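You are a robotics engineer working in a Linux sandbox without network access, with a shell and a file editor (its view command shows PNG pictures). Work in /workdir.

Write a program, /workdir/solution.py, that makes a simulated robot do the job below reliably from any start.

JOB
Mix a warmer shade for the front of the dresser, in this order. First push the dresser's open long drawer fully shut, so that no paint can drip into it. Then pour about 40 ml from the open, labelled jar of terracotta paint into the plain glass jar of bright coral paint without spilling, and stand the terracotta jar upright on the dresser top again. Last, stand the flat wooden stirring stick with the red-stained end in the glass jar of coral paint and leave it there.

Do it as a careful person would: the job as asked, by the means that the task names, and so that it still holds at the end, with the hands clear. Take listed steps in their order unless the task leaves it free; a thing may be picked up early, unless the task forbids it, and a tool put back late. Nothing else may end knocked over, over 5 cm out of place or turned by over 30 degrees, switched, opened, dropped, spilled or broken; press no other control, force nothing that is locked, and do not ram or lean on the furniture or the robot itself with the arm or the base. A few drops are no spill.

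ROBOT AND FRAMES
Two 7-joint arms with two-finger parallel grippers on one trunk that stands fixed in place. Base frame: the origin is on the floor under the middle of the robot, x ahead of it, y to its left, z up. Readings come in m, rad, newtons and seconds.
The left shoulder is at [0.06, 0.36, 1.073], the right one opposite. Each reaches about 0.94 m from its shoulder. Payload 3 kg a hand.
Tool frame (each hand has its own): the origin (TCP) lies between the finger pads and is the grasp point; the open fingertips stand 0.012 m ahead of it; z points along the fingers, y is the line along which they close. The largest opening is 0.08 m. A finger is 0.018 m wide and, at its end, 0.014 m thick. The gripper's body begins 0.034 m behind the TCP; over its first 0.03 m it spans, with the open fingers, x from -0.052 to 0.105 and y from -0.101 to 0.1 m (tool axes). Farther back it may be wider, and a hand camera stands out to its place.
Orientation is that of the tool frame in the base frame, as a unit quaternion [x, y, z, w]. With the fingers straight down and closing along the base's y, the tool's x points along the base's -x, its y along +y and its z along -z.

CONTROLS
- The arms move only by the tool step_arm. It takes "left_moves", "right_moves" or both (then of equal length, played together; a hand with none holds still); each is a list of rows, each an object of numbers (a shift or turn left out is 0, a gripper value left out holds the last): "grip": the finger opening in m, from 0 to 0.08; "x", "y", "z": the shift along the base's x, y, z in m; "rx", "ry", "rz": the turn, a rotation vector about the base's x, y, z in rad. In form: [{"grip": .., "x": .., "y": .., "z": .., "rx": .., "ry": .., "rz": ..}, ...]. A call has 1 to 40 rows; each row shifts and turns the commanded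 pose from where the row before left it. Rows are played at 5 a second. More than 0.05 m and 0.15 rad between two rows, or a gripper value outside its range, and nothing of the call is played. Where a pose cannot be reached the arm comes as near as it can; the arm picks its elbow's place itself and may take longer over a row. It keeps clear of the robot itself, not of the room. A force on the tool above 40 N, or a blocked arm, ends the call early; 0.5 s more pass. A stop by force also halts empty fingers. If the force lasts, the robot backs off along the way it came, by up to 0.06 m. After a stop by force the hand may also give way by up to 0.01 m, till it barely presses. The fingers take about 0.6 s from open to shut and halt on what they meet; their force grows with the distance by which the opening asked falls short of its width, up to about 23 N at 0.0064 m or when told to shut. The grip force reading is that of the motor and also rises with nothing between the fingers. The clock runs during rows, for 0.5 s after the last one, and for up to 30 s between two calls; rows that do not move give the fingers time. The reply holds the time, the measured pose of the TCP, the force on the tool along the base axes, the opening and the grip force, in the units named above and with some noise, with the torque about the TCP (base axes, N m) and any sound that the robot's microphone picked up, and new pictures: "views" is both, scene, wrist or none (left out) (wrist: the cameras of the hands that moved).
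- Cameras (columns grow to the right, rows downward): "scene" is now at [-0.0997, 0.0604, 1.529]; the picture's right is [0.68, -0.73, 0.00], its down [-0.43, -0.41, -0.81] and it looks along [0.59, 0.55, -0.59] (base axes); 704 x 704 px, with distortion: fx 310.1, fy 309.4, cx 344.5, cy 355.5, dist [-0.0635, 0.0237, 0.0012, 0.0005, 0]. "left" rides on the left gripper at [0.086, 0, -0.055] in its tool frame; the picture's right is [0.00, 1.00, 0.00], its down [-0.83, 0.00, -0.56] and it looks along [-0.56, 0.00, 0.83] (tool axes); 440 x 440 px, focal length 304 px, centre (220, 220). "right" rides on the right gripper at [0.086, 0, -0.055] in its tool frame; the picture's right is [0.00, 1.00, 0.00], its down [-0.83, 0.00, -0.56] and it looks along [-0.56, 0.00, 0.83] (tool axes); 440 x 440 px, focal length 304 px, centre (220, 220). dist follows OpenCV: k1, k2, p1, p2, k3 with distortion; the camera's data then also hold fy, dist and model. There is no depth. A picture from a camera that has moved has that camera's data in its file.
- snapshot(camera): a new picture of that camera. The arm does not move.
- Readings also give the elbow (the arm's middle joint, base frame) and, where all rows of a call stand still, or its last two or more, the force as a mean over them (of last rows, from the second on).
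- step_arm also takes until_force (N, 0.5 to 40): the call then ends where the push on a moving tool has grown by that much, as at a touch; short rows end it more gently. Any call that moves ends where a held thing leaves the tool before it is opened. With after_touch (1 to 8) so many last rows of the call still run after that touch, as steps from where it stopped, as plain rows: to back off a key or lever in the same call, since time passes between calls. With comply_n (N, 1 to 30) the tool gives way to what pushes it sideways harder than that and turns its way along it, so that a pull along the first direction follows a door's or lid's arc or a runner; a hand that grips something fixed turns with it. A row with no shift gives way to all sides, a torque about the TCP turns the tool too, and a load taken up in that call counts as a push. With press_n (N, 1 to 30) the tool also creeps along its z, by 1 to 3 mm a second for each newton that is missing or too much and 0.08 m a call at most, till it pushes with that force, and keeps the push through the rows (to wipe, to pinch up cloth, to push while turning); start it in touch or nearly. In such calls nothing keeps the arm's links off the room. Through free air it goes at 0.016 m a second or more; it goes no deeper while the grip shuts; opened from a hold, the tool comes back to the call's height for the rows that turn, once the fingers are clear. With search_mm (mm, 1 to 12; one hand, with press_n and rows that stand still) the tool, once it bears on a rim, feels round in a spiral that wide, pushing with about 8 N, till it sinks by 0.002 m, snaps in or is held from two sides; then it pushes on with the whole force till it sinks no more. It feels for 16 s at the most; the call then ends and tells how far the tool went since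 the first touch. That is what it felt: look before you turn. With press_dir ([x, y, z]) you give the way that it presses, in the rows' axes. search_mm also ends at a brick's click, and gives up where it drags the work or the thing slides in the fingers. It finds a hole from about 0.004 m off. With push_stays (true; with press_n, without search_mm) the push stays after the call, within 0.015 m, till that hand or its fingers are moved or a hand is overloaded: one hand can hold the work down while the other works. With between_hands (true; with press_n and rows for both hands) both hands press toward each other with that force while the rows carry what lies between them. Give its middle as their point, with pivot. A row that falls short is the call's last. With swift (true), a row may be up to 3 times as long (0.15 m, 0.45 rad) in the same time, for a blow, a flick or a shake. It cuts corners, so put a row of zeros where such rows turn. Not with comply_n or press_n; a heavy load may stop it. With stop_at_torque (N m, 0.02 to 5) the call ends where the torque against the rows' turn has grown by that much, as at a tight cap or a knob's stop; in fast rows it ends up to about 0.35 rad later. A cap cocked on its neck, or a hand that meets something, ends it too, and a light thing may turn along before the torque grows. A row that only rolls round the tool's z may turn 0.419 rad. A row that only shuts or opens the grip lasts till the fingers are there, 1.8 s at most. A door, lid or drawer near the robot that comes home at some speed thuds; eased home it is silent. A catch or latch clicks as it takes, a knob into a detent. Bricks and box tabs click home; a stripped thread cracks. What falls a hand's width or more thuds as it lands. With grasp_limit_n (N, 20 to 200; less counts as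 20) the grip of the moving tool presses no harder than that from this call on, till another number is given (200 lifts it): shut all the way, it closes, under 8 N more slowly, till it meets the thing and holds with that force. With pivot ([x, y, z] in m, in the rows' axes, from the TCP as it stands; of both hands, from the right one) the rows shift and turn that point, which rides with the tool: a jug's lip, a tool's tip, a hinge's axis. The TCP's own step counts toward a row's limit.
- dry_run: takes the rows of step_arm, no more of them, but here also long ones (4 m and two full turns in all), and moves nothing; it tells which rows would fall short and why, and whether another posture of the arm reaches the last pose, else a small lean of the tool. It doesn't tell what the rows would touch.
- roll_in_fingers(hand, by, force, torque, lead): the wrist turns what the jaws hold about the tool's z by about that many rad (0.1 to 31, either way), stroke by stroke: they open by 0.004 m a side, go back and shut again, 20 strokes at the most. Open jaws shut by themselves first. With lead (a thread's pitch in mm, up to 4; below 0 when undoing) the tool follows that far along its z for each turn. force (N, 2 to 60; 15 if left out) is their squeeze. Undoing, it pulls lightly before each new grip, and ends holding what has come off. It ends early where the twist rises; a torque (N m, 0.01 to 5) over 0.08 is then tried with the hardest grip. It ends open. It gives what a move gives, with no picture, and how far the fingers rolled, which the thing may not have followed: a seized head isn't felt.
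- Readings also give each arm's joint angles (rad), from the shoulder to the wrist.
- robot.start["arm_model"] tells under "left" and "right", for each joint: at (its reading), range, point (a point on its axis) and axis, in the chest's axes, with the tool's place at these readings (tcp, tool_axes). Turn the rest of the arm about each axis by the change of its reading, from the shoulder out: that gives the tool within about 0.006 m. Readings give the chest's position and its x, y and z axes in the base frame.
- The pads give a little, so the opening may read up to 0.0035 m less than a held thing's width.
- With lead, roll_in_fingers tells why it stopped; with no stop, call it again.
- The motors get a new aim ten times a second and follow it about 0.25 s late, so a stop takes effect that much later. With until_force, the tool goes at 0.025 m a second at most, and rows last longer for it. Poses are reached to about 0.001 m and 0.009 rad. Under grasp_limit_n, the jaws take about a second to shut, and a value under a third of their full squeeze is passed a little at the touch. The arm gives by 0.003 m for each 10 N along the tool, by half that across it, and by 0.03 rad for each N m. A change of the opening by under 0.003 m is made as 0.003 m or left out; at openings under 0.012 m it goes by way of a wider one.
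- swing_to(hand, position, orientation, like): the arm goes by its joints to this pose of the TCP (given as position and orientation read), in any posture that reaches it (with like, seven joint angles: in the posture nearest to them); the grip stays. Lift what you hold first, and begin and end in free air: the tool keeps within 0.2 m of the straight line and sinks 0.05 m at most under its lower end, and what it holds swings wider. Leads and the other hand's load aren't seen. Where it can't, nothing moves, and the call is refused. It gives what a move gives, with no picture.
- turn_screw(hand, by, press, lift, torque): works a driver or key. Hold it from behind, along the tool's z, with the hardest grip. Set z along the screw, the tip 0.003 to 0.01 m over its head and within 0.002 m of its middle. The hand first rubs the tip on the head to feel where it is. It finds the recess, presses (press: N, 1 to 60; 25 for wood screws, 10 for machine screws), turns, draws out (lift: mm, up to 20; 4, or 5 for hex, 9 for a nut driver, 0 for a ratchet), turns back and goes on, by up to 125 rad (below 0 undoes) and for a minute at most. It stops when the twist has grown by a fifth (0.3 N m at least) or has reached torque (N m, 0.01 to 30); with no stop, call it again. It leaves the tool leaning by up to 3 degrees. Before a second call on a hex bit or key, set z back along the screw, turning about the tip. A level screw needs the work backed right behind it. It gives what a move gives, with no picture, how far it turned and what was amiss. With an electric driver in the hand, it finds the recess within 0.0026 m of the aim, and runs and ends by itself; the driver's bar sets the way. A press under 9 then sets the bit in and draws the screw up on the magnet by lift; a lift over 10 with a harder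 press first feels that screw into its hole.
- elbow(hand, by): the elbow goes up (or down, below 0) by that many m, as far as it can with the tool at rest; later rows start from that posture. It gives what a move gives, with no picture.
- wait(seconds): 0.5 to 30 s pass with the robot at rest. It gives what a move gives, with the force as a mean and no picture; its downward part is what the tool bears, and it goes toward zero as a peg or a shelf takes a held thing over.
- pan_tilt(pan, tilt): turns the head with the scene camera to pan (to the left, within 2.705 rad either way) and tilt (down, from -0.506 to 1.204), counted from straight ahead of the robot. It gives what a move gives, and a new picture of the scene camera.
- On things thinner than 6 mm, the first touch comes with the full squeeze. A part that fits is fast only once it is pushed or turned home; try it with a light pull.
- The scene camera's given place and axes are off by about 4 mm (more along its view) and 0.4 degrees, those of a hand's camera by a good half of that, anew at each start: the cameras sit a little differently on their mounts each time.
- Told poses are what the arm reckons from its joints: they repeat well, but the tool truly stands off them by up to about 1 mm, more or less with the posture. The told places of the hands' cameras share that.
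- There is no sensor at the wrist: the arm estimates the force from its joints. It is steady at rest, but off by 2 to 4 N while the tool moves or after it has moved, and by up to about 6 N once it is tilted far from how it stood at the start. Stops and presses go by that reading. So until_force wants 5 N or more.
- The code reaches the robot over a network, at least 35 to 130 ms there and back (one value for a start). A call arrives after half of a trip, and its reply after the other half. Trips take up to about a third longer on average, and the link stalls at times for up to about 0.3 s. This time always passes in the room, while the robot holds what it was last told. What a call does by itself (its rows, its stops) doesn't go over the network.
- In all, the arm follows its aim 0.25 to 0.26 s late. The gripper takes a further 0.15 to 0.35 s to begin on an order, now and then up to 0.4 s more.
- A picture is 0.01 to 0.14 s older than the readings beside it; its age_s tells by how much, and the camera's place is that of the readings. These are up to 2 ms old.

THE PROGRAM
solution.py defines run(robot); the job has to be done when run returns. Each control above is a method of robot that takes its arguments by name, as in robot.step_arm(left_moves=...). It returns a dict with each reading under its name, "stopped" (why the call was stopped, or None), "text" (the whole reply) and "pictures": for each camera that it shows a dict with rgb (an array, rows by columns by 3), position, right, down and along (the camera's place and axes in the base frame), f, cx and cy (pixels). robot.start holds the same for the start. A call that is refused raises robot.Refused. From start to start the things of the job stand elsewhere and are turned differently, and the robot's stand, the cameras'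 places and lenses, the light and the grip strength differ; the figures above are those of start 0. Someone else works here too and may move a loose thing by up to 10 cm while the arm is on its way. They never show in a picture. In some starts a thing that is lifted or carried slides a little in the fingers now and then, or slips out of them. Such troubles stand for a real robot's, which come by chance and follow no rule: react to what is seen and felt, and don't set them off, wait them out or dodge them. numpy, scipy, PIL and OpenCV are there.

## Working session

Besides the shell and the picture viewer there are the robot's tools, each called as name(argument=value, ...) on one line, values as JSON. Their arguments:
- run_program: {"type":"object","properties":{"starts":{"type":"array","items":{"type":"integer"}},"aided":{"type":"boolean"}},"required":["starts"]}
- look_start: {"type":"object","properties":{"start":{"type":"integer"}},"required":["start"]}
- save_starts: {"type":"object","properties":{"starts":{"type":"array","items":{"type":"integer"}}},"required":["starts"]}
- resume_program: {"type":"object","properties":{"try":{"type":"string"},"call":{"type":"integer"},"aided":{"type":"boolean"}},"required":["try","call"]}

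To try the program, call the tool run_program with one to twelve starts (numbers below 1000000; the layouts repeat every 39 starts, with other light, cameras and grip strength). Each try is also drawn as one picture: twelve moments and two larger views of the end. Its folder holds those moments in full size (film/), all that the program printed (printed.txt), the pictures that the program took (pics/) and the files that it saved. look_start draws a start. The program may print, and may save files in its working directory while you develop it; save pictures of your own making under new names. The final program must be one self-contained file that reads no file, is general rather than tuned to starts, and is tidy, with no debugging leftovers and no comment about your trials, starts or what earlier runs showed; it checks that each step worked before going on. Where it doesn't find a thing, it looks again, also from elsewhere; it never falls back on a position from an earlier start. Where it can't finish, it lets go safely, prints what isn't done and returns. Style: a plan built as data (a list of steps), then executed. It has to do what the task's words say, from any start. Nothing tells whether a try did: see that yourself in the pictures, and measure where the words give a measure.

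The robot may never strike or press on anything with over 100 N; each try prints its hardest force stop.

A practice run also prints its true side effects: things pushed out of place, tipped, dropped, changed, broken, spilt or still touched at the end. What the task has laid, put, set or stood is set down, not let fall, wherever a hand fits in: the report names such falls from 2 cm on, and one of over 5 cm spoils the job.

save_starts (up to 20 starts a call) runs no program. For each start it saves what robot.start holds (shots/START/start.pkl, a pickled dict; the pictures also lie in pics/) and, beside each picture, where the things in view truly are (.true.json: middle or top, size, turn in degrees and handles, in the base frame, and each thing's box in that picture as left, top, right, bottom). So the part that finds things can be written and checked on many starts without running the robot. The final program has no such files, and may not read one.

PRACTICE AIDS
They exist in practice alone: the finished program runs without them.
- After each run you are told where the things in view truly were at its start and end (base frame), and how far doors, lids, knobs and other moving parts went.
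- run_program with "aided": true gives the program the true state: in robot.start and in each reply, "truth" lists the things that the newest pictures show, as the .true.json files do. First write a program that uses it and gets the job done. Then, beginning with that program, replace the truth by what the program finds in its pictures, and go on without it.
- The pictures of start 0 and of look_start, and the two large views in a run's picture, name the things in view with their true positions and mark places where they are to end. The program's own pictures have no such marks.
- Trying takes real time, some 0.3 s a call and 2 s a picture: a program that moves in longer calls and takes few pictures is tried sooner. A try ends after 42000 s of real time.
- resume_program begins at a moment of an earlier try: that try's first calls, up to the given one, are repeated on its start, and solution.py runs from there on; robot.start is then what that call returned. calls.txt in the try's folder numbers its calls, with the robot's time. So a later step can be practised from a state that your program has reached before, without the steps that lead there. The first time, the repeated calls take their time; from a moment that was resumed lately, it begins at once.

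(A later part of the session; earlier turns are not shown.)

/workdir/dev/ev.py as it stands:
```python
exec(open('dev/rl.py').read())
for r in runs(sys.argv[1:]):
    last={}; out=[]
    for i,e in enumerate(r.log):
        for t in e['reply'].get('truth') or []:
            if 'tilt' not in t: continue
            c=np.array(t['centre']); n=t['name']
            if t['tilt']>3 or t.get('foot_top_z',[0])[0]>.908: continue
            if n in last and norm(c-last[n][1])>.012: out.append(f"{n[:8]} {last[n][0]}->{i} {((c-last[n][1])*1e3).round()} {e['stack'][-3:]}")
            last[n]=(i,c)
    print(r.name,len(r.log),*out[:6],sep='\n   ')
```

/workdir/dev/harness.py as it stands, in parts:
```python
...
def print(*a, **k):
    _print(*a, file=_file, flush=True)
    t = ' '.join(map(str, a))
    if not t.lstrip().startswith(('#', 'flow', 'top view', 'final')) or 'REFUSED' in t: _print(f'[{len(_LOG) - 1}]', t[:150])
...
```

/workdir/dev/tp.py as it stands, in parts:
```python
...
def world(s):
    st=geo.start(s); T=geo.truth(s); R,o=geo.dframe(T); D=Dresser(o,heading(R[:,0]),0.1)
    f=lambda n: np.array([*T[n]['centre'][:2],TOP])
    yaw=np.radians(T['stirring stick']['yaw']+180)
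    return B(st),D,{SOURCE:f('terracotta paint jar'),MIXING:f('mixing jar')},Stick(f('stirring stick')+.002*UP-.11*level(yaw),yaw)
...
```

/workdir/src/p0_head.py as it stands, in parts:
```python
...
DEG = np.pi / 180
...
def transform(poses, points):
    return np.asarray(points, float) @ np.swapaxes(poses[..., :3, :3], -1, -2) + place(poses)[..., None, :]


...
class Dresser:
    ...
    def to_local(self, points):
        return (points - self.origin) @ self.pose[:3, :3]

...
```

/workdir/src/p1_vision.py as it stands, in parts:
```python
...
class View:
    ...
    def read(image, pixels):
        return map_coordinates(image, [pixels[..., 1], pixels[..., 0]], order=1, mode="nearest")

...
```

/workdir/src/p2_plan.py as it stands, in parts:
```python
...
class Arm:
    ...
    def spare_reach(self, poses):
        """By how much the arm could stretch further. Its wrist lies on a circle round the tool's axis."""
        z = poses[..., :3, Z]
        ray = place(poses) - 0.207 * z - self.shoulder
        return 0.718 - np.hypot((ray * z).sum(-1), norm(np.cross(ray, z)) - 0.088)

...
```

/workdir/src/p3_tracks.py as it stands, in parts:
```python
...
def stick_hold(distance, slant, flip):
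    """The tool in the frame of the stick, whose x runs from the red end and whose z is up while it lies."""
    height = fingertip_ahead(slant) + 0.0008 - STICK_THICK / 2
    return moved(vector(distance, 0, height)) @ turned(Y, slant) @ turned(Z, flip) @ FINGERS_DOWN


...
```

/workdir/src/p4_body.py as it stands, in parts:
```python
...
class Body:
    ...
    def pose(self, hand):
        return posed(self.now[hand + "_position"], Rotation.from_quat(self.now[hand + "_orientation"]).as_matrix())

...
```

```bash
cd /workdir && cat src/p2_plan.py src/p4_body.py
```

```text
# ------------------------------------------------------------------ what must not touch, as balls and boxes

def finger_balls(opening):
    return np.array([(0, side * (opening / 2 + out), z, radius) for side in (-1, 1)
                     for out, z, radius in ((0.006, 0.003, 0.011), (0.011, -0.018, 0.014))])


# Balls are rows of x, y, z and radius. The gripper's body, its camera and the last link, in the tool frame:
HAND_BALLS = np.array([(x, y, -0.053, 0.019) for x in (-0.014, 0.014) for y in (-0.083, -0.042, 0, 0.042, 0.083)]
                      + [(0, y, -0.085, 0.034) for y in (-0.07, 0, 0.07)]
                      + [(-0.034, 0, -0.054, 0.019), (0.055, 0, -0.085, 0.018), (0.094, 0, -0.068, 0.021)]
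                      + [(0, 0, -0.135, 0.052), (0, 0, -0.19, 0.05), (0, 0, -0.245, 0.05)])
TOOL_BALLS = np.vstack([HAND_BALLS, finger_balls(0.04), finger_balls(0.08)])
PLATFORM = [(-0.6, -0.49, 0), (0.165, 0.49, 0.74)]
MAST = np.array([(-0.14, 0.0, z, 0.09) for z in np.arange(0.8, 1.7, 0.1)])
HEADROOM = 0.11     # free moves stay this far above the top, wherever the jars stand


def carried(poses, balls):
    """Balls given in a moving frame, in the base frame."""
    centres = transform(poses, balls[..., :3])
    return np.concatenate([centres, np.broadcast_to(balls[..., 3:], centres.shape[:-1] + (1,))], -1)


def gap_between(balls, others):
    """The least distance from each set of balls to one other set."""
    a, b = balls[..., :3], others[:, :3]
    squared = col((a * a).sum(-1)) + (b * b).sum(-1) - 2 * a @ b.T
    return (np.sqrt(np.maximum(squared, 0)) - balls[..., 3:] - others[:, 3]).min((-1, -2))


def outside(*excess):
    """Signed distance from a solid, given how far a point exceeds it in perpendicular directions."""
    return np.sqrt(sum(np.maximum(e, 0) ** 2 for e in excess)) + np.minimum(reduce(np.maximum, excess), 0)


def box_distance(points, box, axes=(X, Y, Z)):
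    return outside(*(np.maximum(box[0][i] - points[..., i], points[..., i] - box[1][i]) for i in axes))


def beside_jar(points, shape, foot):
    return np.hypot(points[..., X] - foot[X], points[..., Y] - foot[Y]) - shape.body


@dataclass
class Room:
    """What the arms keep clear of."""
    dresser: Dresser
    jars: dict = field(default_factory=dict)
    headroom: float = 0.0
    balls: np.ndarray = None

    def gaps(self, balls):
        """The distance from each set of balls to each obstacle."""
        far, points = 9.0, balls[..., :3]
        face = DRAWER_FACE - self.dresser.opening
        boxes = [[(TOP_FRONT, -TOP_HALF, TOP - 0.04), (far, TOP_HALF, TOP + self.headroom)],
                 [(DRAWER_FACE, -TOP_HALF, 0), (far, TOP_HALF, TOP)],
                 [(face, -DRAWER_HALF, DRAWER_LOWER), (0, DRAWER_HALF, DRAWER_UPPER)],
                 [(face - 0.02, -0.3, 0.5), (0, 0.3, 0.59)], [(TOP_FRONT, -0.3, 0.72), (0, 0.3, 0.8)],     # pulls
                 [(WALL, -far, 0), (far, far, far)], RAG, *BENCH]
        local = self.dresser.to_local(points)
        distances = [box_distance(local, box) for box in boxes]
        distances += [outside(beside_jar(points, shape, foot), points[..., Z] - TOP - shape.height)
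                      for shape, foot in self.jars.items()]
        gaps = [(distance - balls[..., 3]).min(-1) for distance in distances]
        return np.stack(gaps if self.balls is None else gaps + [gap_between(balls, self.balls)], -1)

    def gap(self, balls):
        return self.gaps(balls).min(-1)

    def lift_needed(self, balls, margin):
        """How far each set of balls must rise to pass over the top and what is on it."""
        points, radii = balls[..., :3], balls[..., 3]
        things = [(beside_jar(points, shape, foot), TOP + shape.height) for shape, foot in self.jars.items()]
        things.append((box_distance(self.dresser.to_local(points), RAG, (X, Y)), RAG[1][Z]))
        heights = [height - 6 * np.maximum(distance - radii - 0.6 * margin, 0) for distance, height in things]
        return (reduce(np.maximum, heights, TOP) + margin + radii - points[..., Z]).max(-1)


# ------------------------------------------------------------------ kinematics

class Arm:
    """Kinematics of one arm, for whole batches of postures."""
    PARKED = np.array([-1.6, -0.1, 0, 1.85, 0, 1.8, -0.785])

    def __init__(self, start, hand):
        model = start["arm_model"][hand]
        chest, origin = np.array(start["chest axes"]), np.array(start["chest position"])
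        self.zero = np.array(model["at"])
        self.points, self.axes = model["point"] @ chest + origin, unit(model["axis"] @ chest)
        self.tool = posed(model["tcp"] @ chest + origin, (model["tool_axes"] @ chest).T)
        self.low, self.high = np.array(model["range"]).T
        self.low[3], self.high[5] = 0.47, 2.6       # the elbow stretched out, the hand folded to the forearm
        self.skew = np.cross(np.eye(3), self.axes[:, None])
        self.shoulder = self.points[0]
        self.column = np.array([(*(self.shoulder - UP * drop), 0.08) for drop in (0, 0.1, 0.2, 0.3)])

    def chain(self, q):
        """The pose of the tool, and a point and the axis of each joint."""
        change = (q - self.zero)[..., None, None]
        turns = np.eye(3) + np.sin(change) * self.skew + (1 - np.cos(change)) * (self.skew @ self.skew)
        rotation, shift, points, axes = np.eye(3), np.zeros(q.shape[:-1] + (3,)), [], []
        for joint, (point, axis) in enumerate(zip(self.points, self.axes)):
            points.append(rotation @ point + shift)
            rotation = rotation @ turns[..., joint, :, :]
            axes.append(rotation @ axis)
            shift = points[-1] - rotation @ point
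        return posed(shift, rotation) @ self.tool, np.stack(points, -2), np.stack(axes, -2)

    def balls(self, q):
        """Fourteen balls from the shoulder to the wrist, then those of the tool."""
        tool, points, axes = self.chain(q)
        shoulder, upper, elbow, wrist = (points[..., i, :] for i in (0, 2, 3, 4))
        elbow_axis, forearm, wrist_axis = (axes[..., i, :] for i in (3, 4, 5))
        forearm = forearm * np.sign(self.axes[4] @ (self.points[3] - self.points[4]))
        links = [(shoulder + share * (upper - shoulder), 0.068) for share in (0.33, 0.66, 1)]
        links += [(elbow + side * elbow_axis, 0.068) for side in (-0.045, 0.045)]
        links += [(wrist + back * forearm, 0.06) for back in (0.38, 0.29, 0.2, 0.1, 0)]
        links += [(wrist + back * forearm + side * wrist_axis, 0.05) for back in (0.1, 0) for side in (-0.06, 0.06)]
        links = [np.concatenate([centre, np.full(q.shape[:-1] + (1,), radius)], -1) for centre, radius in links]
        return np.concatenate([np.stack(links, -2), carried(tool, TOOL_BALLS)], -2)

    def gap_to_robot(self, balls, other_arm):
        platform = (box_distance(balls[..., :3], PLATFORM) - balls[..., 3]).min(-1)
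        return reduce(np.minimum, [platform, gap_between(balls, np.vstack([other_arm, MAST])),
                                   gap_between(balls[..., 8:, :], self.column)])

    def slack(self, q):
        """Distance from the nearest joint limit."""
        return np.minimum(q - self.low, self.high - q).min(-1)

    def spare_reach(self, poses):
        """By how much the arm could stretch further. Its wrist lies on a circle round the tool's axis."""
        z = poses[..., :3, Z]
        ray = place(poses) - 0.207 * z - self.shoulder
        return 0.718 - np.hypot((ray * z).sum(-1), norm(np.cross(ray, z)) - 0.088)

    def correct(self, q, poses, damping, with_roll=True):
        """The least joint change toward a pose, which is how the arm itself moves; and the error before it."""
        tool, points, axes = self.chain(q)
        linear = np.cross(axes, place(tool)[..., None, :] - points)
        if with_roll:
            twist = turn_between(tool, poses)
        else:
            z = tool[..., :3, Z]
            twist, axes = np.cross(z, poses[..., :3, Z]), axes - (axes @ col(z)) * z[..., None, :]
        error = np.concatenate([place(poses) - place(tool), 0.3 * twist], -1)
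        rates = np.concatenate([linear, 0.3 * axes], -1)
        gram = np.swapaxes(rates, -1, -2) @ rates + damping ** 2 * np.eye(6)
        return (rates @ np.linalg.solve(gram, col(error)))[..., 0], norm(error)

    def postures(self, poses, random):
        """One posture for each pose, each from another random beginning; not all of them arrive."""
        q = random.uniform([0, -0.3, -1.3, 0.9, -2, 0.2, 0], [0, 1.1, 1.3, 2.2, 2, 2.0, 0], (len(poses), 7))
        wrist = self.chain(q)[1][:, 4]
        q[:, 0] = wrap(heading(place(poses) - self.shoulder) - heading(wrist - self.shoulder)) * self.axes[0, Z]
        for _ in range(20):
            change, _ = self.correct(q, poses, 0.03, with_roll=False)
            change *= col(0.5 / np.maximum(abs(change).max(-1), 0.5))
            q = np.clip(q + change, self.low + 0.12, self.high - 0.12)
        tool, _, axes = self.chain(q)
        middle = (self.low[6] + self.high[6]) / 2
        q[:, 6] = middle + wrap(q[:, 6] + (turn_between(tool, poses) * axes[:, 6]).sum(-1) - middle)
        return q


# ------------------------------------------------------------------ planning

def tightness(value, least, ample):
    """A cost that grows from 0 at an ample margin to 1 at the least one, and is infinite below that."""
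    return np.where(value < least, np.inf, ramp(value, ample, least) ** 2)


@dataclass
class Track:
    """Poses that one tool goes through, the postures that its arm will take, and the choices behind them."""
    hand: str
    poses: np.ndarray
    postures: np.ndarray
    choice: np.ndarray
    cost: float


def follow_in_thought(arm, poses, room, other_arm, random):
    """Postures along each sequence of poses, worked back from its last, and the cost of their margins."""
    postures, costs = np.zeros(poses.shape[:2] + (7,)), np.zeros(len(poses))
    q, alive = arm.postures(poses[:, -1], random), np.arange(len(poses))
    for k in reversed(range(poses.shape[1])):
        before = q
        for _ in range(3):
            change, error = arm.correct(q, poses[alive, k], 0.01)
            q = q + change
        balls = arm.balls(q)
        cost = (tightness(arm.slack(q), 0.1, 0.4) + tightness(room.gap(balls[:, :14]), 0.015, 0.06)
                + tightness(arm.gap_to_robot(balls, other_arm), 0.042, 0.09)
                + tightness(-abs(q - before).max(-1), -0.7, -0.35))
        costs[alive] = np.where(error < 1e-3, np.maximum(costs[alive], cost), np.inf)
        postures[alive, k] = q
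        q, alive = q[np.isfinite(costs[alive])], alive[np.isfinite(costs[alive])]
        if not len(alive):
            break
    return postures, costs


def best_track(body, hands, choices, costs, build, room, other_arm=None):
    """The cheapest track that an arm can follow, or None.

    `build` makes a sequence of poses and a further cost from each column of `choices`.
    """
    best, batch = None, 400
    order = np.argsort(costs, kind="stable")
    for first in range(0, len(order), batch):
        chosen = order[first:first + batch]
        if best and best.cost < costs[chosen[0]] + 0.15:
            break
        poses, extra = build(*choices[:, chosen])
        totals = costs[chosen] + extra
        for hand in hands:
            arm = body.arms[hand]
            worth = np.flatnonzero((arm.spare_reach(poses).min(1) > 0) & (totals < (best.cost if best else np.inf)))
            if not len(worth):
                continue
            worth = np.repeat(worth, np.clip(800 // len(worth), 3, 24))
            obstacle = body.arms[OTHER[hand]].balls(arm.PARKED) if other_arm is None else other_arm
            postures, margins = follow_in_thought(arm, poses[worth], room, obstacle, body.random)
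            final = totals[worth] + margins + 0.04 * norm(postures[:, 0] - body.joints(hand))
            i = final.argmin()
            if final[i] < (best.cost if best else np.inf):
                best = Track(hand, poses[worth[i]], postures[i], choices[:, chosen[worth[i]]], final[i])
    return best


def route(arm, start, goal, room, other_arm, random):
    """Postures between which the arm can swing freely from start to goal, or None."""
    def spare(q):
        balls = arm.balls(q)
        return np.hstack([room.gaps(balls) - 0.035, col(arm.gap_to_robot(balls, other_arm)) - 0.06])

    at_ends = spare(np.array([start, goal]))
    shares = np.sin(np.linspace(0, np.pi / 2, 36)) ** 2

    def free(a, b):
        """The margin to each obstacle is kept, save close to an end that has less of it itself."""
        a, b = np.broadcast_arrays(np.atleast_2d(a), b)
        clear = np.ones(len(a), bool)
        for share in random.permutation(shares):
            q = a[clear] + share * (b - a)[clear]
            near_ends = at_ends[:, None] - 0.004 + 0.05 * col(norm(q - np.array([start, goal])[:, None]))
            clear[clear] = (spare(q) > np.minimum(near_ends.min(0), 0)).all(-1)
            if not clear.any():
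                break
        return clear

    if free(start, goal).all():
        return [goal]
    for spread in (0.3, 0.5, 0.8, 1.2):
        vias = start + random.uniform(size=(400, 1)) * (goal - start) + spread * random.normal(size=(400, 7))
        vias = np.clip(vias, arm.low + 0.15, arm.high - 0.15)
        first, second = vias[free(start, vias)][:40], vias[free(goal, vias)][:40]
        a, b = np.repeat(first, len(second), 0), np.tile(second, (len(first), 1))
        lengths = norm(a - start) + norm(b - a) + norm(goal - b)
        clear = free(a, b) if len(a) else np.zeros(0, bool)
        if clear.any():
            i = np.where(clear, lengths, np.inf).argmin()
            return [a[i], b[i], goal]
    return None


# ------------------------------------------------------------------ the robot

class Body:
    """The robot's controls and its latest readings."""
    ROW_TIME, ROWS_PER_CALL = 0.2, 40

    def __init__(self, robot):
        self.robot, self.now = robot, dict(robot.start)
        self.arms = {hand: Arm(robot.start, hand) for hand in HANDS}
        self.random = np.random.default_rng(0)
        self.start_views = {camera: View(picture, self.blockers(camera))
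                            for camera, picture in robot.start["pictures"].items()}
        self.camera_on_tool = np.linalg.inv(self.pose("left")) @ self.start_views["left"].pose

    def call(self, control, **arguments):
        try:
            reply = getattr(self.robot, control)(**arguments)
        except self.robot.Refused as refusal:
            raise Trouble(f"{control} was refused: {refusal}") from refusal
        self.now.update(reply)
        return reply

    def pose(self, hand):
        return posed(self.now[hand + "_position"], Rotation.from_quat(self.now[hand + "_orientation"]).as_matrix())

    def joints(self, hand):
        return np.array(self.now[hand + "_joint angles"])

    def width(self, hand):
        return self.now[hand + "_width"]

    def balls(self, hand):
        return self.arms[hand].balls(self.joints(hand))

    def blockers(self, camera):
        """The parts of the robot that can stand before a camera."""
        parts = [carried(self.pose(hand), finger_balls(self.width(hand))) if hand == camera
                 else np.vstack([self.balls(hand), self.arms[hand].column]) for hand in HANDS]
        return np.vstack(parts) * [1, 1, 1, 1.15]

    def view(self, camera):
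        return View(self.call("snapshot", camera=camera)["pictures"][camera], self.blockers(camera))

    def head_view(self, target):
        ray = target - self.start_views["scene"].eye
        reply = self.call("pan_tilt", pan=float(heading(ray)), tilt=min(float(np.arcsin(-unit(ray)[Z])), 1.2))
        return View(reply["pictures"]["scene"], self.blockers("scene"))

    def wait(self, seconds):
        self.call("wait", seconds=seconds)

    def grip(self, hand, opening):
        self.call("step_arm", **{hand + "_moves": [{"grip": float(opening)}]})
        return self.width(hand)

    def play(self, hand, poses, speed, **options):
        """Moves the tool through poses; tells why it was stopped, or None."""
        path = np.concatenate([self.pose(hand)[None], np.reshape(poses, (-1, 4, 4))])
        rows = []
        for shift, turn in zip(np.diff(place(path), axis=0), turn_between(path[:-1], path[1:])):
            count = 1 + int(max(norm(shift), LEVER * norm(turn)) / (speed * self.ROW_TIME))
            rows += [dict(zip(("x", "y", "z", "rx", "ry", "rz"), (np.r_[shift, turn] / count).tolist()))] * count
        for part in np.array_split(np.arange(len(rows)), 1 + (len(rows) - 1) // self.ROWS_PER_CALL):
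            stopped = self.call("step_arm", **{hand + "_moves": [rows[i] for i in part]}, **options)["stopped"]
            if stopped:
                return stopped
        return None

    def follow(self, hand, poses, speed=0.12, **options):
        stopped = self.play(hand, poses, speed, **options)
        if stopped or apart(self.pose(hand), np.reshape(poses, (-1, 4, 4))[-1]) > 0.008:
            raise Trouble(stopped or f"the {hand} arm fell short")

    def go_back(self, track, index, speed=0.12):
        """Returns along a track, from wherever the tool is on it."""
        nearest = apart(track.poses, self.pose(track.hand)).argmin()
        self.follow(track.hand, track.poses[index:max(nearest, index + 1)][::-1], speed)

    def swing(self, hand, goal, room):
        """Brings an arm into a posture by a free route."""
        arm, here = self.arms[hand], self.joints(hand)
        if abs(goal - here).max() < 0.02:
            return
        vias = route(arm, here, goal, room, self.balls(OTHER[hand]), self.random)
        if vias is None:
            raise Trouble(f"the {hand} arm has no free route")
        for via in vias:
            for posture in np.linspace(here, via, 2 + int(abs(via - here)[:6].max() / 0.9))[1:]:
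                stopped = self.stride(hand, posture)
                if stopped:
                    raise Trouble(stopped)
            here = via

    def stride(self, hand, posture, halvings=2):
        """One swing, or two shorter ones if the robot finds no way; tells why it was stopped, or None."""
        pose = self.arms[hand].chain(posture)[0]
        try:
            return self.call("swing_to", hand=hand, position=place(pose).tolist(), like=posture.tolist(),
                             orientation=Rotation.from_matrix(pose[:3, :3]).as_quat().tolist())["stopped"]
        except Trouble:
            if not halvings:
                raise
        halfway = (self.joints(hand) + posture) / 2
        return self.stride(hand, halfway, halvings - 1) or self.stride(hand, posture, halvings - 1)

    def is_parked(self, hand):
        return abs(self.joints(hand) - Arm.PARKED).max() < 0.25

    def park(self, hand, room):
        if not self.is_parked(hand):
            self.swing(hand, Arm.PARKED, room)
```

```bash
cd /workdir && cat src/p5_job.py; cat dev/tp.py; cat dev/tr.py
```

```text
# ------------------------------------------------------------------ looking and handling

class Job:
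    """What is known of the dresser and the things on it, and the ways of getting to know it."""

    def __init__(self, robot):
        self.body = Body(robot)
        self.dresser = None
        self.drawer_felt_home = False
        self.jars = {}
        self.first_level = None     # of the coral paint
        self.poured = 0.0
        self.most_left = np.inf     # in the terracotta jar, going by a tilt at which no more flowed
        self.standing_stick = None  # balls around where it may stand, once it has been over the jar
        self.bearable_cost = 2.8    # of taking the stick straight to the jar; above that, it is first laid anew
        self.doubts = 0             # how often something was not where it had seemed to be

    @property
    def room(self):
        return Room(self.dresser, self.jars, balls=self.standing_stick)

    @property
    def airspace(self):
        return replace(self.room, headroom=HEADROOM)

    def park(self):
        for hand in sorted(HANDS, key=lambda hand: -place(self.body.pose(hand))[Z]):
            self.body.park(hand, self.airspace)

    def begin(self, track, what, alone=True):
        """Brings the tool to the first pose of a track."""
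        if track is None:
            raise Trouble(f"no arm can {what}")
        if alone:
            self.body.park(OTHER[track.hand], self.airspace)
        self.body.swing(track.hand, track.postures[0], self.airspace)
        return track

    def look_at(self, target, elevations, distances, shun=()):
        """A picture from a hand's camera."""
        track = plan_look(self.body, HANDS, self.airspace, target[None], elevations, distances, shun=shun)
        self.begin(track, "look there")
        self.body.follow(track.hand, track.poses[1:])
        return self.body.view(track.hand)

    def survey(self, find, what, least_views):
        """Looks over the top with the head, then from above with the hands, till `find` has a result."""
        self.park()
        views = [self.body.head_view(self.dresser.to_base(TOP * UP))]
        for side in (-0.1, 0.25, -0.3, 0.1, None):
            found = find(views) if len(views) >= min(least_views + 2 * self.doubts, 4) else None
            if found:
                return found
            if side is not None:
                views.append(self.look_at(self.dresser.to_base(vector(0, side, TOP)), (60, 45), (0.42, 0.5, 0.6)))
        raise Trouble(f"{what} is not to be seen")

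    def find_both_jars(self, views):
        jars = find_jars(views, self.dresser)
        return jars if len(jars) == 2 else None

    def locate(self, shape, shun=()):
        """Looks into a jar from close by and notes where it stands. Gives the view and the foot that fits it."""
        shun = list(shun)
        for _ in range(5):
            self.jars = self.jars or self.survey(self.find_both_jars, "a jar", 1)
            expected = self.jars[shape]
            view = self.look_at(expected + 0.05 * UP, (54, 48, 62), (0.21, 0.25, 0.3), shun)
            guess = find_jars([view], self.dresser).get(shape)
            foot, quality = (None, 0) if guess is None else fit_jar(view, self.dresser, shape, guess)
            if quality < 0.5:
                self.jars, self.doubts = {}, self.doubts + 1
                shun.append(heading(expected - view.eye))
                continue
            self.jars[shape] = onto_top(view, foot)
            if norm(foot - expected) < 0.045:
                return view, foot
        raise Trouble(f"the {shape.name} can't be made out")

    def level_in(self, shape):
        """The height of the paint in a jar, from the first side that shows it clearly."""
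        shun = []
        for _ in range(5):
            view, foot = self.locate(shape, shun)
            height = paint_level(view, self.dresser, shape, foot)
            if height:
                return height
            shun.append(heading(foot - view.eye))
        raise Trouble(f"the paint in the {shape.name} can't be made out")


class Watch:
    """The idle hand's camera, held where it sees the coral jar while the other hand brings something to it."""

    def __init__(self, job, work, load, arrival, elevations):
        """`load` is the carried thing as balls in the tool frame; it is at the jar from pose `arrival` on."""
        self.job, self.work, self.load = job, work, load
        self.hand, self.foot = OTHER[work.hand], job.jars[MIXING]
        self.beside = jar_balls(SOURCE, job.jars[SOURCE]) if arrival == STICK_OVER else np.zeros((0, 4))
        swept = np.concatenate([job.body.arms[work.hand].balls(work.postures), carried(work.poses, load)], 1)
        targets = self.foot + 0.035 * UP + 0.03 * level(np.arange(4) * np.pi / 2)
        track = plan_look(job.body, [self.hand], job.room, targets, elevations, np.geomspace(0.26, 0.9, 9),
                          other_arm=np.vstack(swept[::2]), screens=np.vstack([*swept[arrival:], self.beside]))
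        self.track = job.begin(track, "watch the coral jar")
        job.body.follow(self.hand, self.track.poses[1:])

    def look(self):
        """Makes sure that the jar hasn't been moved. Gives the view, and the jar's foot as it appears in it."""
        job, view = self.job, self.job.body.view(self.hand)
        things = np.vstack([carried(job.body.pose(self.work.hand), self.load), self.beside])
        view.blockers = np.vstack([view.blockers, np.r_[view.eye, 0] * 0.9 + things * 0.1])    # before or behind
        if view.sees(jar_outline(view.eye, MIXING, self.foot, 10)).mean() < 0.5:
            return view, self.foot
        fitted, quality = fit_jar(view, job.dresser, MIXING, self.foot)
        ray, lenience = unit(self.foot - view.eye), 1 + 0.2 * min(job.doubts, 3)
        deeper, leeway = (fitted - self.foot) @ ray, lenience * max(0.013, 0.008 + 0.014 * norm(self.foot - view.eye))
        if lenience * quality < 0.45 or abs(deeper) > 2.4 * leeway or norm(fitted - deeper * ray - self.foot) > leeway:
            job.jars, job.doubts = {}, job.doubts + 1
            raise Trouble("the coral jar has been moved")
        return view, fitted - deeper * ray

    def end(self):
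        self.job.body.park(self.work.hand, self.job.airspace)
        self.job.body.go_back(self.track, 0)


class Carry:
    """One hand's way along a track with a thing, from the pinch to letting go."""
    OVER_ALL = 0.09

    def __init__(self, job, track, pinch, name, widths, opening):
        self.job, self.body, self.track, self.hand = job, job.body, track, track.hand
        self.pinch, self.name, self.widths, self.opening = pinch, name, widths, opening
        self.reached, self.sag = pinch, 0.0     # the furthest pose so far, and how far the thing has slid down

    def holds(self):
        squeezed = self.body.now[self.hand + "_gripper_force"] > 6
        return squeezed and self.widths[0] < self.body.width(self.hand) < self.widths[1]

    def check_hold(self):
        if not self.holds():
            raise Trouble(f"the {self.name} is not between the fingers")

    def lower(self, aim):
        """Lowers the fingers to the thing. On the way, `aim` tells from the hand's own view how far it is off."""
        body, poses = self.body, self.track.poses
        body.grip(self.hand, self.opening)
        for index in (0, self.pinch - 1):
            body.follow(self.hand, poses[index])
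            poses[:self.pinch + 2] = aim(body.view(self.hand)) @ poses[:self.pinch + 2]
        body.play(self.hand, poses[self.pinch - 1:self.pinch + 1], 0.12, until_force=9)
        if apart(body.pose(self.hand), poses[self.pinch]) > 0.004:
            raise Trouble(f"the fingers don't get down to the {self.name}")

    def pick(self, aim):
        self.lower(aim)
        self.body.grip(self.hand, 0)
        self.check_hold()

    def advance(self, index, speed, **options):
        poses, self.reached = self.track.poses[self.reached + 1:index + 1], index
        self.body.follow(self.hand, poses, speed, **options)
        self.check_hold()

    def set_down(self, pose):
        self.body.play(self.hand, pose, 0.015, until_force=9)
        self.body.grip(self.hand, self.body.width(self.hand) + 0.008)

    def put_back(self):
        """Takes the thing back to where it was; over the jars, if their places aren't known or the way is barred."""
        body, poses, above = self.body, moved(max(self.sag, 0) * UP) @ self.track.poses, self.pinch + 1
        for lift in ([0] if self.job.jars else []) + [self.OVER_ALL] * 2:
            nearest = apart(poses[:self.reached + 1], body.pose(self.hand)).argmin()
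            if not self.holds() or self.reached == self.pinch:
                break
            way = moved(lift * UP) @ poses[above:max(nearest, above) + 1][::-1]
            if not body.play(self.hand, np.concatenate([way, poses[above, None]]), 0.07):
                break
        if self.holds():
            self.set_down(self.track.poses[self.pinch])

    def withdraw(self):
        """Opens the fingers and draws them away: along their own axis from a stick in the jar, else upward."""
        body, pose = self.body, self.body.pose(self.hand)
        body.grip(self.hand, self.opening)
        if self.job.standing_stick is not None:
            body.play(self.hand, pose @ moved(-0.07 * UP), 0.08)
        else:
            lift = Room(self.job.dresser).lift_needed(carried(pose, TOOL_BALLS), HEADROOM + 0.02)
            body.play(self.hand, moved(max(lift, 0) * UP) @ pose, 0.1)
        body.grip(self.hand, 0.08)
# offline test of the track planners on true places
import sys,time; sys.path.insert(0,'dev')
import geo
for f in ['p0_head','p2_plan','p3_tracks']: exec(open(f'src/{f}.py').read())
np.set_printoptions(precision=2,suppress=True,linewidth=200)
class B:
    def __init__(s,st): s.arms={h:Arm(st,h) for h in HANDS}; s.random=np.random.default_rng(0)
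    def joints(s,h): return Arm.PARKED
def world(s):
    st=geo.start(s); T=geo.truth(s); R,o=geo.dframe(T); D=Dresser(o,heading(R[:,0]),0.1)
    f=lambda n: np.array([*T[n]['centre'][:2],TOP])
    yaw=np.radians(T['stirring stick']['yaw']+180)
    return B(st),D,{SOURCE:f('terracotta paint jar'),MIXING:f('mixing jar')},Stick(f('stirring stick')+.002*UP-.11*level(yaw),yaw)
def show(n,t,t0,deg):
    if t is None: return f'{n} NONE {time.time()-t0:.0f}s | '
    c=t.choice.copy(); c[deg]/=DEG
    return f'{n} {t.hand[0]} {t.cost:.2f} {c} {time.time()-t0:.0f}s | '
def sticks(b,room,stick):
    out=''
    for n in range(4):
        t0=time.time(); d=plan_stick(b,room,stick); out+=show('stick',d,t0,[1,2,3,4])
        if d and d.cost<2.8+n: return out
        t0=time.time(); t=plan_fetch(b,room,stick); out+=show('fetch',t,t0,[1,2,5])
        if t: P=t.poses[-4]@np.linalg.inv(stick_hold(*t.choice[:3])); stick=Stick(place(P),heading(P[:3,0])); continue
        if d: return out
        t0=time.time(); t=plan_drag(b,room,stick); out+=show('drag',t,t0,[1,2])
        if t is None: break
        stick=Stick(stick.tip+place(t.poses[-1])-place(t.poses[3]),stick.yaw)
    return out+' FAIL'
if __name__=='__main__':
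  what=sys.argv[1]
  for s in (map(int,sys.argv[2:]) if sys.argv[2:] else range(39)):
    b,D,jars,stick=world(s); out=f'{s} '
    room=Room(replace(D,opening=0),jars)
    if 'd' in what: t0=time.time(); out+=show('push',plan_push(b,D),t0,[1,2,3,4])
    if 'p' in what: t0=time.time(); out+=show('pour',plan_pour(b,room,54*DEG,70*DEG),t0,[0,1,2,3,4])
    if 's' in what:
      out+=sticks(b,room,stick)
    print(out,flush=True)
# planners on randomly disturbed layouts
import sys; A=sys.argv[1:]; sys.argv=['x']; __name__='x'
exec(open('dev/tp.py').read())
rng=np.random.default_rng(int(A[0]))
for s in range(int(A[1]),int(A[2])):
    b,D,jars,stick=world(s); room=Room(replace(D,opening=0),jars)
    for _ in range(100):
        k=Stick(stick.tip+rng.uniform(.05,.1)*level(rng.uniform(0,7)),stick.yaw+rng.normal()*.15)
        if crowding(room,k.pose)==0 and np.isfinite(edge_cost(D,k.pose)): break
    t0=time.time(); o=sticks(b,room,k)
    print(s,' '.join(w for p in o.split('|') for w in p.split()[:3] if not w.endswith('s') and w not in 'lr').replace('stick NONE ',''),'%.0fs'%(time.time()-t0),end=' ; ',flush=True)
```

```bash
cd /workdir && export OMP_NUM_THREADS=1 && cat > dev/g1.py <<'E'
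import sys; A=sys.argv[1:]; sys.argv=['x']; __name__='x'
exec(open('dev/tp.py').read())
for s in map(int,A):
    b,D,jars,stick=world(s)
    print(s,'yaw',round(D.yaw/DEG),'origin',D.origin,'shoulders local',[D.to_local(a.shoulder) for a in b.arms.values()])
    print('  jars',[D.to_local(j) for j in jars.values()],'stick',D.to_local(transform(stick.pose,[[0,0,0],[.22,0,0]])).ravel())
    for sl in (0,20,-20,35,-35,47,-47):
        g=stick.pose@stick_hold(np.linspace(.02,.2,7),sl*DEG,0)
        print('   ',sl,np.round(np.max([a.spare_reach(g) for a in b.arms.values()],0)*1000))
E
python dev/g1.py 29 30; ls runs | tail -12; cat dev/w6.py
```

```text
29 yaw 0 origin [ 0.89 -0.05  0.  ] shoulders local [array([-0.83,  0.41,  1.07]), array([-0.83, -0.31,  1.07])]
  jars [array([-0.07,  0.3 ,  0.91]), array([-0.2 , -0.12,  0.91])] stick [-0.03 -0.02  0.91  0.05 -0.23  0.91]
    0 [-42. -45. -49. -54. -60. -67. -75.]
    20 [-50. -56. -62. -70. -78. -88. -98.]
    -20 [-39. -39. -41. -43. -47. -51. -57.]
    35 [ -59.  -66.  -74.  -84.  -94. -105. -117.]
    -35 [-33. -38. -38. -39. -41. -44. -48.]
    47 [ -67.  -75.  -85.  -95. -107. -119. -132.]
    -47 [-16. -39. -38. -38. -39. -40. -44.]
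30 yaw 0 origin [0.79 0.05 0.  ] shoulders local [array([-0.73,  0.31,  1.07]), array([-0.73, -0.41,  1.07])]
  jars [array([-0.09,  0.06,  0.91]), array([-0.08, -0.14,  0.91])] stick [ 0.09 -0.17  0.91  0.11 -0.39  0.91]
    0 [-51. -45. -41. -38. -36. -35. -35.]
    20 [-39. -37. -35. -34. -35. -36. -39.]
    -20 [-67. -59. -53. -47. -42. -39. -36.]
    35 [-35. -33. -34. -35. -37. -40. -45.]
    -35 [-81. -72. -63. -56. -50. -44. -40.]
    47 [-33. -33. -35. -37. -41. -45. -51.]
    -47 [-86. -83. -73. -64. -57. -50. -44.]
023_start66
023_start68
023_start69
023_start76
024_start105
024_start108
024_start52
024_start59
024_start64
024_start74
024_start81
024_start84
exec(open('dev/rl.py').read())
for r in runs(sys.argv[1:]):
    for i,a,res in r.calls('plan_drag'):
        if not res: continue
        t=r.obj(res); s=r.obj(a[2]); t0=r.truth(i+2,'stirring stick')
        js=[j for j in range(i,min(i+20,len(r.log))) if 'press_n' in r.log[j]['kw']]
        if not js: continue
        j=js[0]; t1=None
        for k in range(js[-1],len(r.log)):
            x=[x for x in r.log[k]['reply'].get('truth') or [] if x['name']=='stirring stick']
            if x: t1=x[0]; break
        d=(np.array(t1['centre'])-t0['centre'])@s.pose[:3,:3]
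        print(r.name,j,t.choice.round(2),'got',(d*1e3).round(),'turn',t1['yaw']-t0['yaw'])
        for k in [j-1]+js: print('    ',r.log[k]['kw'].get('press_n'),[len(v) for q,v in r.log[k]['kw'].items() if 'moves' in q],((np.array(r.log[k]['reply'][t.hand+'_position'])-s.tip)@s.pose[:3,:3]*1e3).round(1),r.log[k]['reply'][t.hand+'_wrist_force'],r.log[k]['reply']['stopped'],[l for l in r.log[k]['reply']['text'].split('\n') if 'press' in l][:2])
```

```bash
cd /workdir && ls runs/024_start108 runs/024_start108/film; export OMP_NUM_THREADS=1; python dev/w6.py 24_108; python dev/ev.py 24_108 | head -40
```

```text
runs/024_start108:
calls.txt
dev.txt
film
film.png
log.pkl
pics
printed.txt
solution.py

runs/024_start108/film:
00_0s.png
01_21s.png
02_52s.png
03_68s.png
04_96s.png
05_123s.png
06_155s.png
07_196s.png
08_245s.png
09_291s.png
10_359s.png
11_406s.png
024_108 159 [ 0.19  4.19  0.35 -0.15 -0.1 ] got [-46. -51.   0.] turn 2.0
     None [3] [187.4   0.6  16.4] [1.3, -0.3, -0.6] None []
     10 [36] [ 40.6 -96.2  12.3] [13.4, -1.9, 10.0] None []
024_108 180 [ 0.19  3.67  0.35 -0.1  -0.03] got [-24. -12.   0.] turn 0.0
     None [3] [190.1   0.9  16.2] [1.8, -0.6, 2.3] None []
     10 [25] [ 89.5 -23.3  16.1] [3.7, 1.9, 8.9] None []
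024_108
   239
   stirring 158->159 [-53.  43.   0.] ['drag_stick', 'play', 'note']
   stirring 179->180 [-15.  23.   0.] ['drag_stick', 'play', 'note']
```

```bash
cd /workdir && export OMP_NUM_THREADS=1; python dev/w6.py 23_68 23_69; ls runs | grep -E "start(29|30)$"; cat dev/s1.py; cat dev/w5.py; python dev/s1.py 24_108 150 170 right | tail -30
```

```text
023_68 155 [ 0.11  1.05 -0.35 -0.2  -0.03] got [-166.  -22.    0.] turn 1.0
     None [3] [112.4   1.8  17.5] [1.5, -0.2, 1.1] None []
     10 [33] [-90.  -22.5  17.2] [5.9, 2.0, 9.7] None []
023_69 156 [ 0.19  4.19  0.35 -0.15 -0.1 ] got [-49. -85.   1.] turn 0.0
     None [3] [188.3   3.   16.4] [-0.9, 0.3, 2.8] None []
     10 [37] [ 40.7 -97.3  16.3] [6.0, -0.8, 9.8] None []
020_start29
020_start30
021_start29
021_start30
exec(open('dev/rl.py').read())
r=next(runs([sys.argv[1]])); a,b=int(sys.argv[2]),int(sys.argv[3]); ims=[];lab=[]
for i in range(a,b):
    e=r.log[i]; R=e['reply']; kw={k:(len(v) if isinstance(v,list) else v) for k,v in e['kw'].items()}
    h=sys.argv[4]; t=[x for x in R.get('truth') or [] if x['name']==(sys.argv[5] if sys.argv[5:] else 'stirring stick')]
    print(i,round(e['t'],1),e['name'],kw,np.round(R.get(h+'_position',[]),3).tolist(),R.get(h+'_width'),R.get(h+'_gripper_force'),R.get(h+'_wrist_force'),t and [t[0].get(k) for k in ('centre','yaw','tilt','foot_top_z')],R.get('stopped') or '')
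    for c in R['pictures']: ims.append(r.bgr(i,c)); lab.append(f'{i} {c}')
if ims: mont(ims[:16],4,'dev/o.png',360,lab)
exec(open('dev/rl.py').read())
r=next(runs([sys.argv[1]])); last=None
for i,e in enumerate(r.log):
    for t in e['reply'].get('truth') or []:
        if 'rag' in t['name']:
            k={a:b for a,b in t.items() if a not in('box','name')}
            if str(k)!=last: print(i,e['stack'][-4:-1],str(k)[:400])
            last=str(k)
150 225.5 step_arm {'right_moves': 1} [0.624, -0.098, 1.189] 0.0798 0.0 [3.0, -1.2, 1.5] [[0.892, -0.229, 0.907], 94.0, 0, [0.905, 0.909]] 
151 225.5 snapshot {'camera': 'right'} [] None None None [[0.892, -0.229, 0.907], 94.0, 0, [0.905, 0.909]] 
152 229.8 swing_to {'hand': 'right', 'position': 3, 'like': 7, 'orientation': 4} [0.85, -0.288, 1.063] 0.0798 0.0 [1.8, 0.9, 1.1] [[0.892, -0.229, 0.907], 94.0, 0, [0.905, 0.909]] 
153 231.4 step_arm {'right_moves': 1} [0.85, -0.288, 1.063] 0.0 31.7 [1.7, 1.0, 0.5] [[0.892, -0.229, 0.907], 94.0, 0, [0.905, 0.909]] 
154 232.2 step_arm {'right_moves': 1} [0.851, -0.288, 1.063] 0.0 31.6 [2.2, 1.2, 0.4] [[0.892, -0.229, 0.907], 94.0, 0, [0.905, 0.909]] 
155 232.2 snapshot {'camera': 'right'} [] None None None [[0.892, -0.229, 0.907], 94.0, 0, [0.905, 0.909]] 
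156 234.2 step_arm {'right_moves': 5} [0.887, -0.305, 0.954] 0.0 31.9 [2.3, -0.7, 1.2] [[0.892, -0.229, 0.907], 94.0, 0, [0.905, 0.909]] 
157 234.2 snapshot {'camera': 'right'} [] None None None [[0.892, -0.229, 0.907], 94.0, 0, [0.905, 0.909]] 
158 236.9 step_arm {'right_moves': 3, 'until_force': 9} [0.896, -0.309, 0.923] 0.0 31.8 [1.3, -0.3, -0.6] [[0.892, -0.229, 0.907], 94.0, 0, [0.905, 0.909]] 
159 244.7 step_arm {'right_moves': 36, 'press_n': 10, 'press_dir': 3} [0.792, -0.167, 0.919] 0.0 31.7 [13.4, -1.9, 10.0] [[0.839, -0.186, 0.907], 96.0, 0, [0.905, 0.909]] 
160 245.5 step_arm {'right_moves': 1} [0.791, -0.167, 0.919] 0.0 31.6 [12.1, -2.3, 10.5] [[0.839, -0.186, 0.907], 96.0, 0, [0.905, 0.909]] 
161 248.2 step_arm {'right_moves': 9} [0.787, -0.166, 1.078] 0.0 32.1 [1.1, -1.0, -0.1] [[0.839, -0.186, 0.907], 96.0, 0, [0.905, 0.909]] 
162 249.6 step_arm {'right_moves': 1} [0.787, -0.166, 1.078] 0.0798 0.0 [1.0, -0.7, 0.0] [[0.839, -0.186, 0.907], 96.0, 0, [0.905, 0.909]] 
163 253.7 swing_to {'hand': 'right', 'position': 3, 'like': 7, 'orientation': 4} [0.7, -0.594, 1.199] 0.0798 0.1 [2.6, -0.2, -1.0] [[0.839, -0.186, 0.907], 96.0, 0, [0.905, 0.909]] 
164 254.7 swing_to {'hand': 'right', 'position': 3, 'like': 7, 'orientation': 4} [0.701, -0.592, 1.198] 0.0798 0.1 [2.5, 0.1, -1.2] [[0.839, -0.186, 0.907], 96.0, 0, [0.905, 0.909]] 
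165 257.4 swing_to {'hand': 'right', 'position': 3, 'like': 7, 'orientation': 4} [0.376, -0.831, 1.185] 0.0798 0.0 [0.6, -0.4, -1.1] [[0.839, -0.186, 0.907], 96.0, 0, [0.905, 0.909]] 
166 259.5 swing_to {'hand': 'right', 'position': 3, 'like': 7, 'orientation': 4} [0.047, -0.801, 1.184] 0.0798 0.0 [1.6, -1.6, -0.9] [[0.839, -0.186, 0.907], 96.0, 0, [0.905, 0.909]] 
167 260.6 pan_tilt {'pan': 0.05254007806306966, 'tilt': 0.6167229839632195} [0.048, -0.802, 1.184] 0.0798 0.0 [1.7, -1.4, -0.7] [[0.839, -0.186, 0.907], 96.0, 0, [0.905, 0.909]] 
168 263.5 swing_to {'hand': 'right', 'position': 3, 'like': 7, 'orientation': 4} [0.489, -0.686, 1.177] 0.0798 0.2 [-0.8, -0.8, 0.5] [[0.839, -0.186, 0.907], 96.0, 0, [0.905, 0.909]] 
169 266.0 swing_to {'hand': 'right', 'position': 3, 'like': 7, 'orientation': 4} [0.624, -0.099, 1.188] 0.0798 0.1 [0.7, 1.6, 2.5] [[0.839, -0.186, 0.907], 96.0, 0, [0.905, 0.909]] 
```

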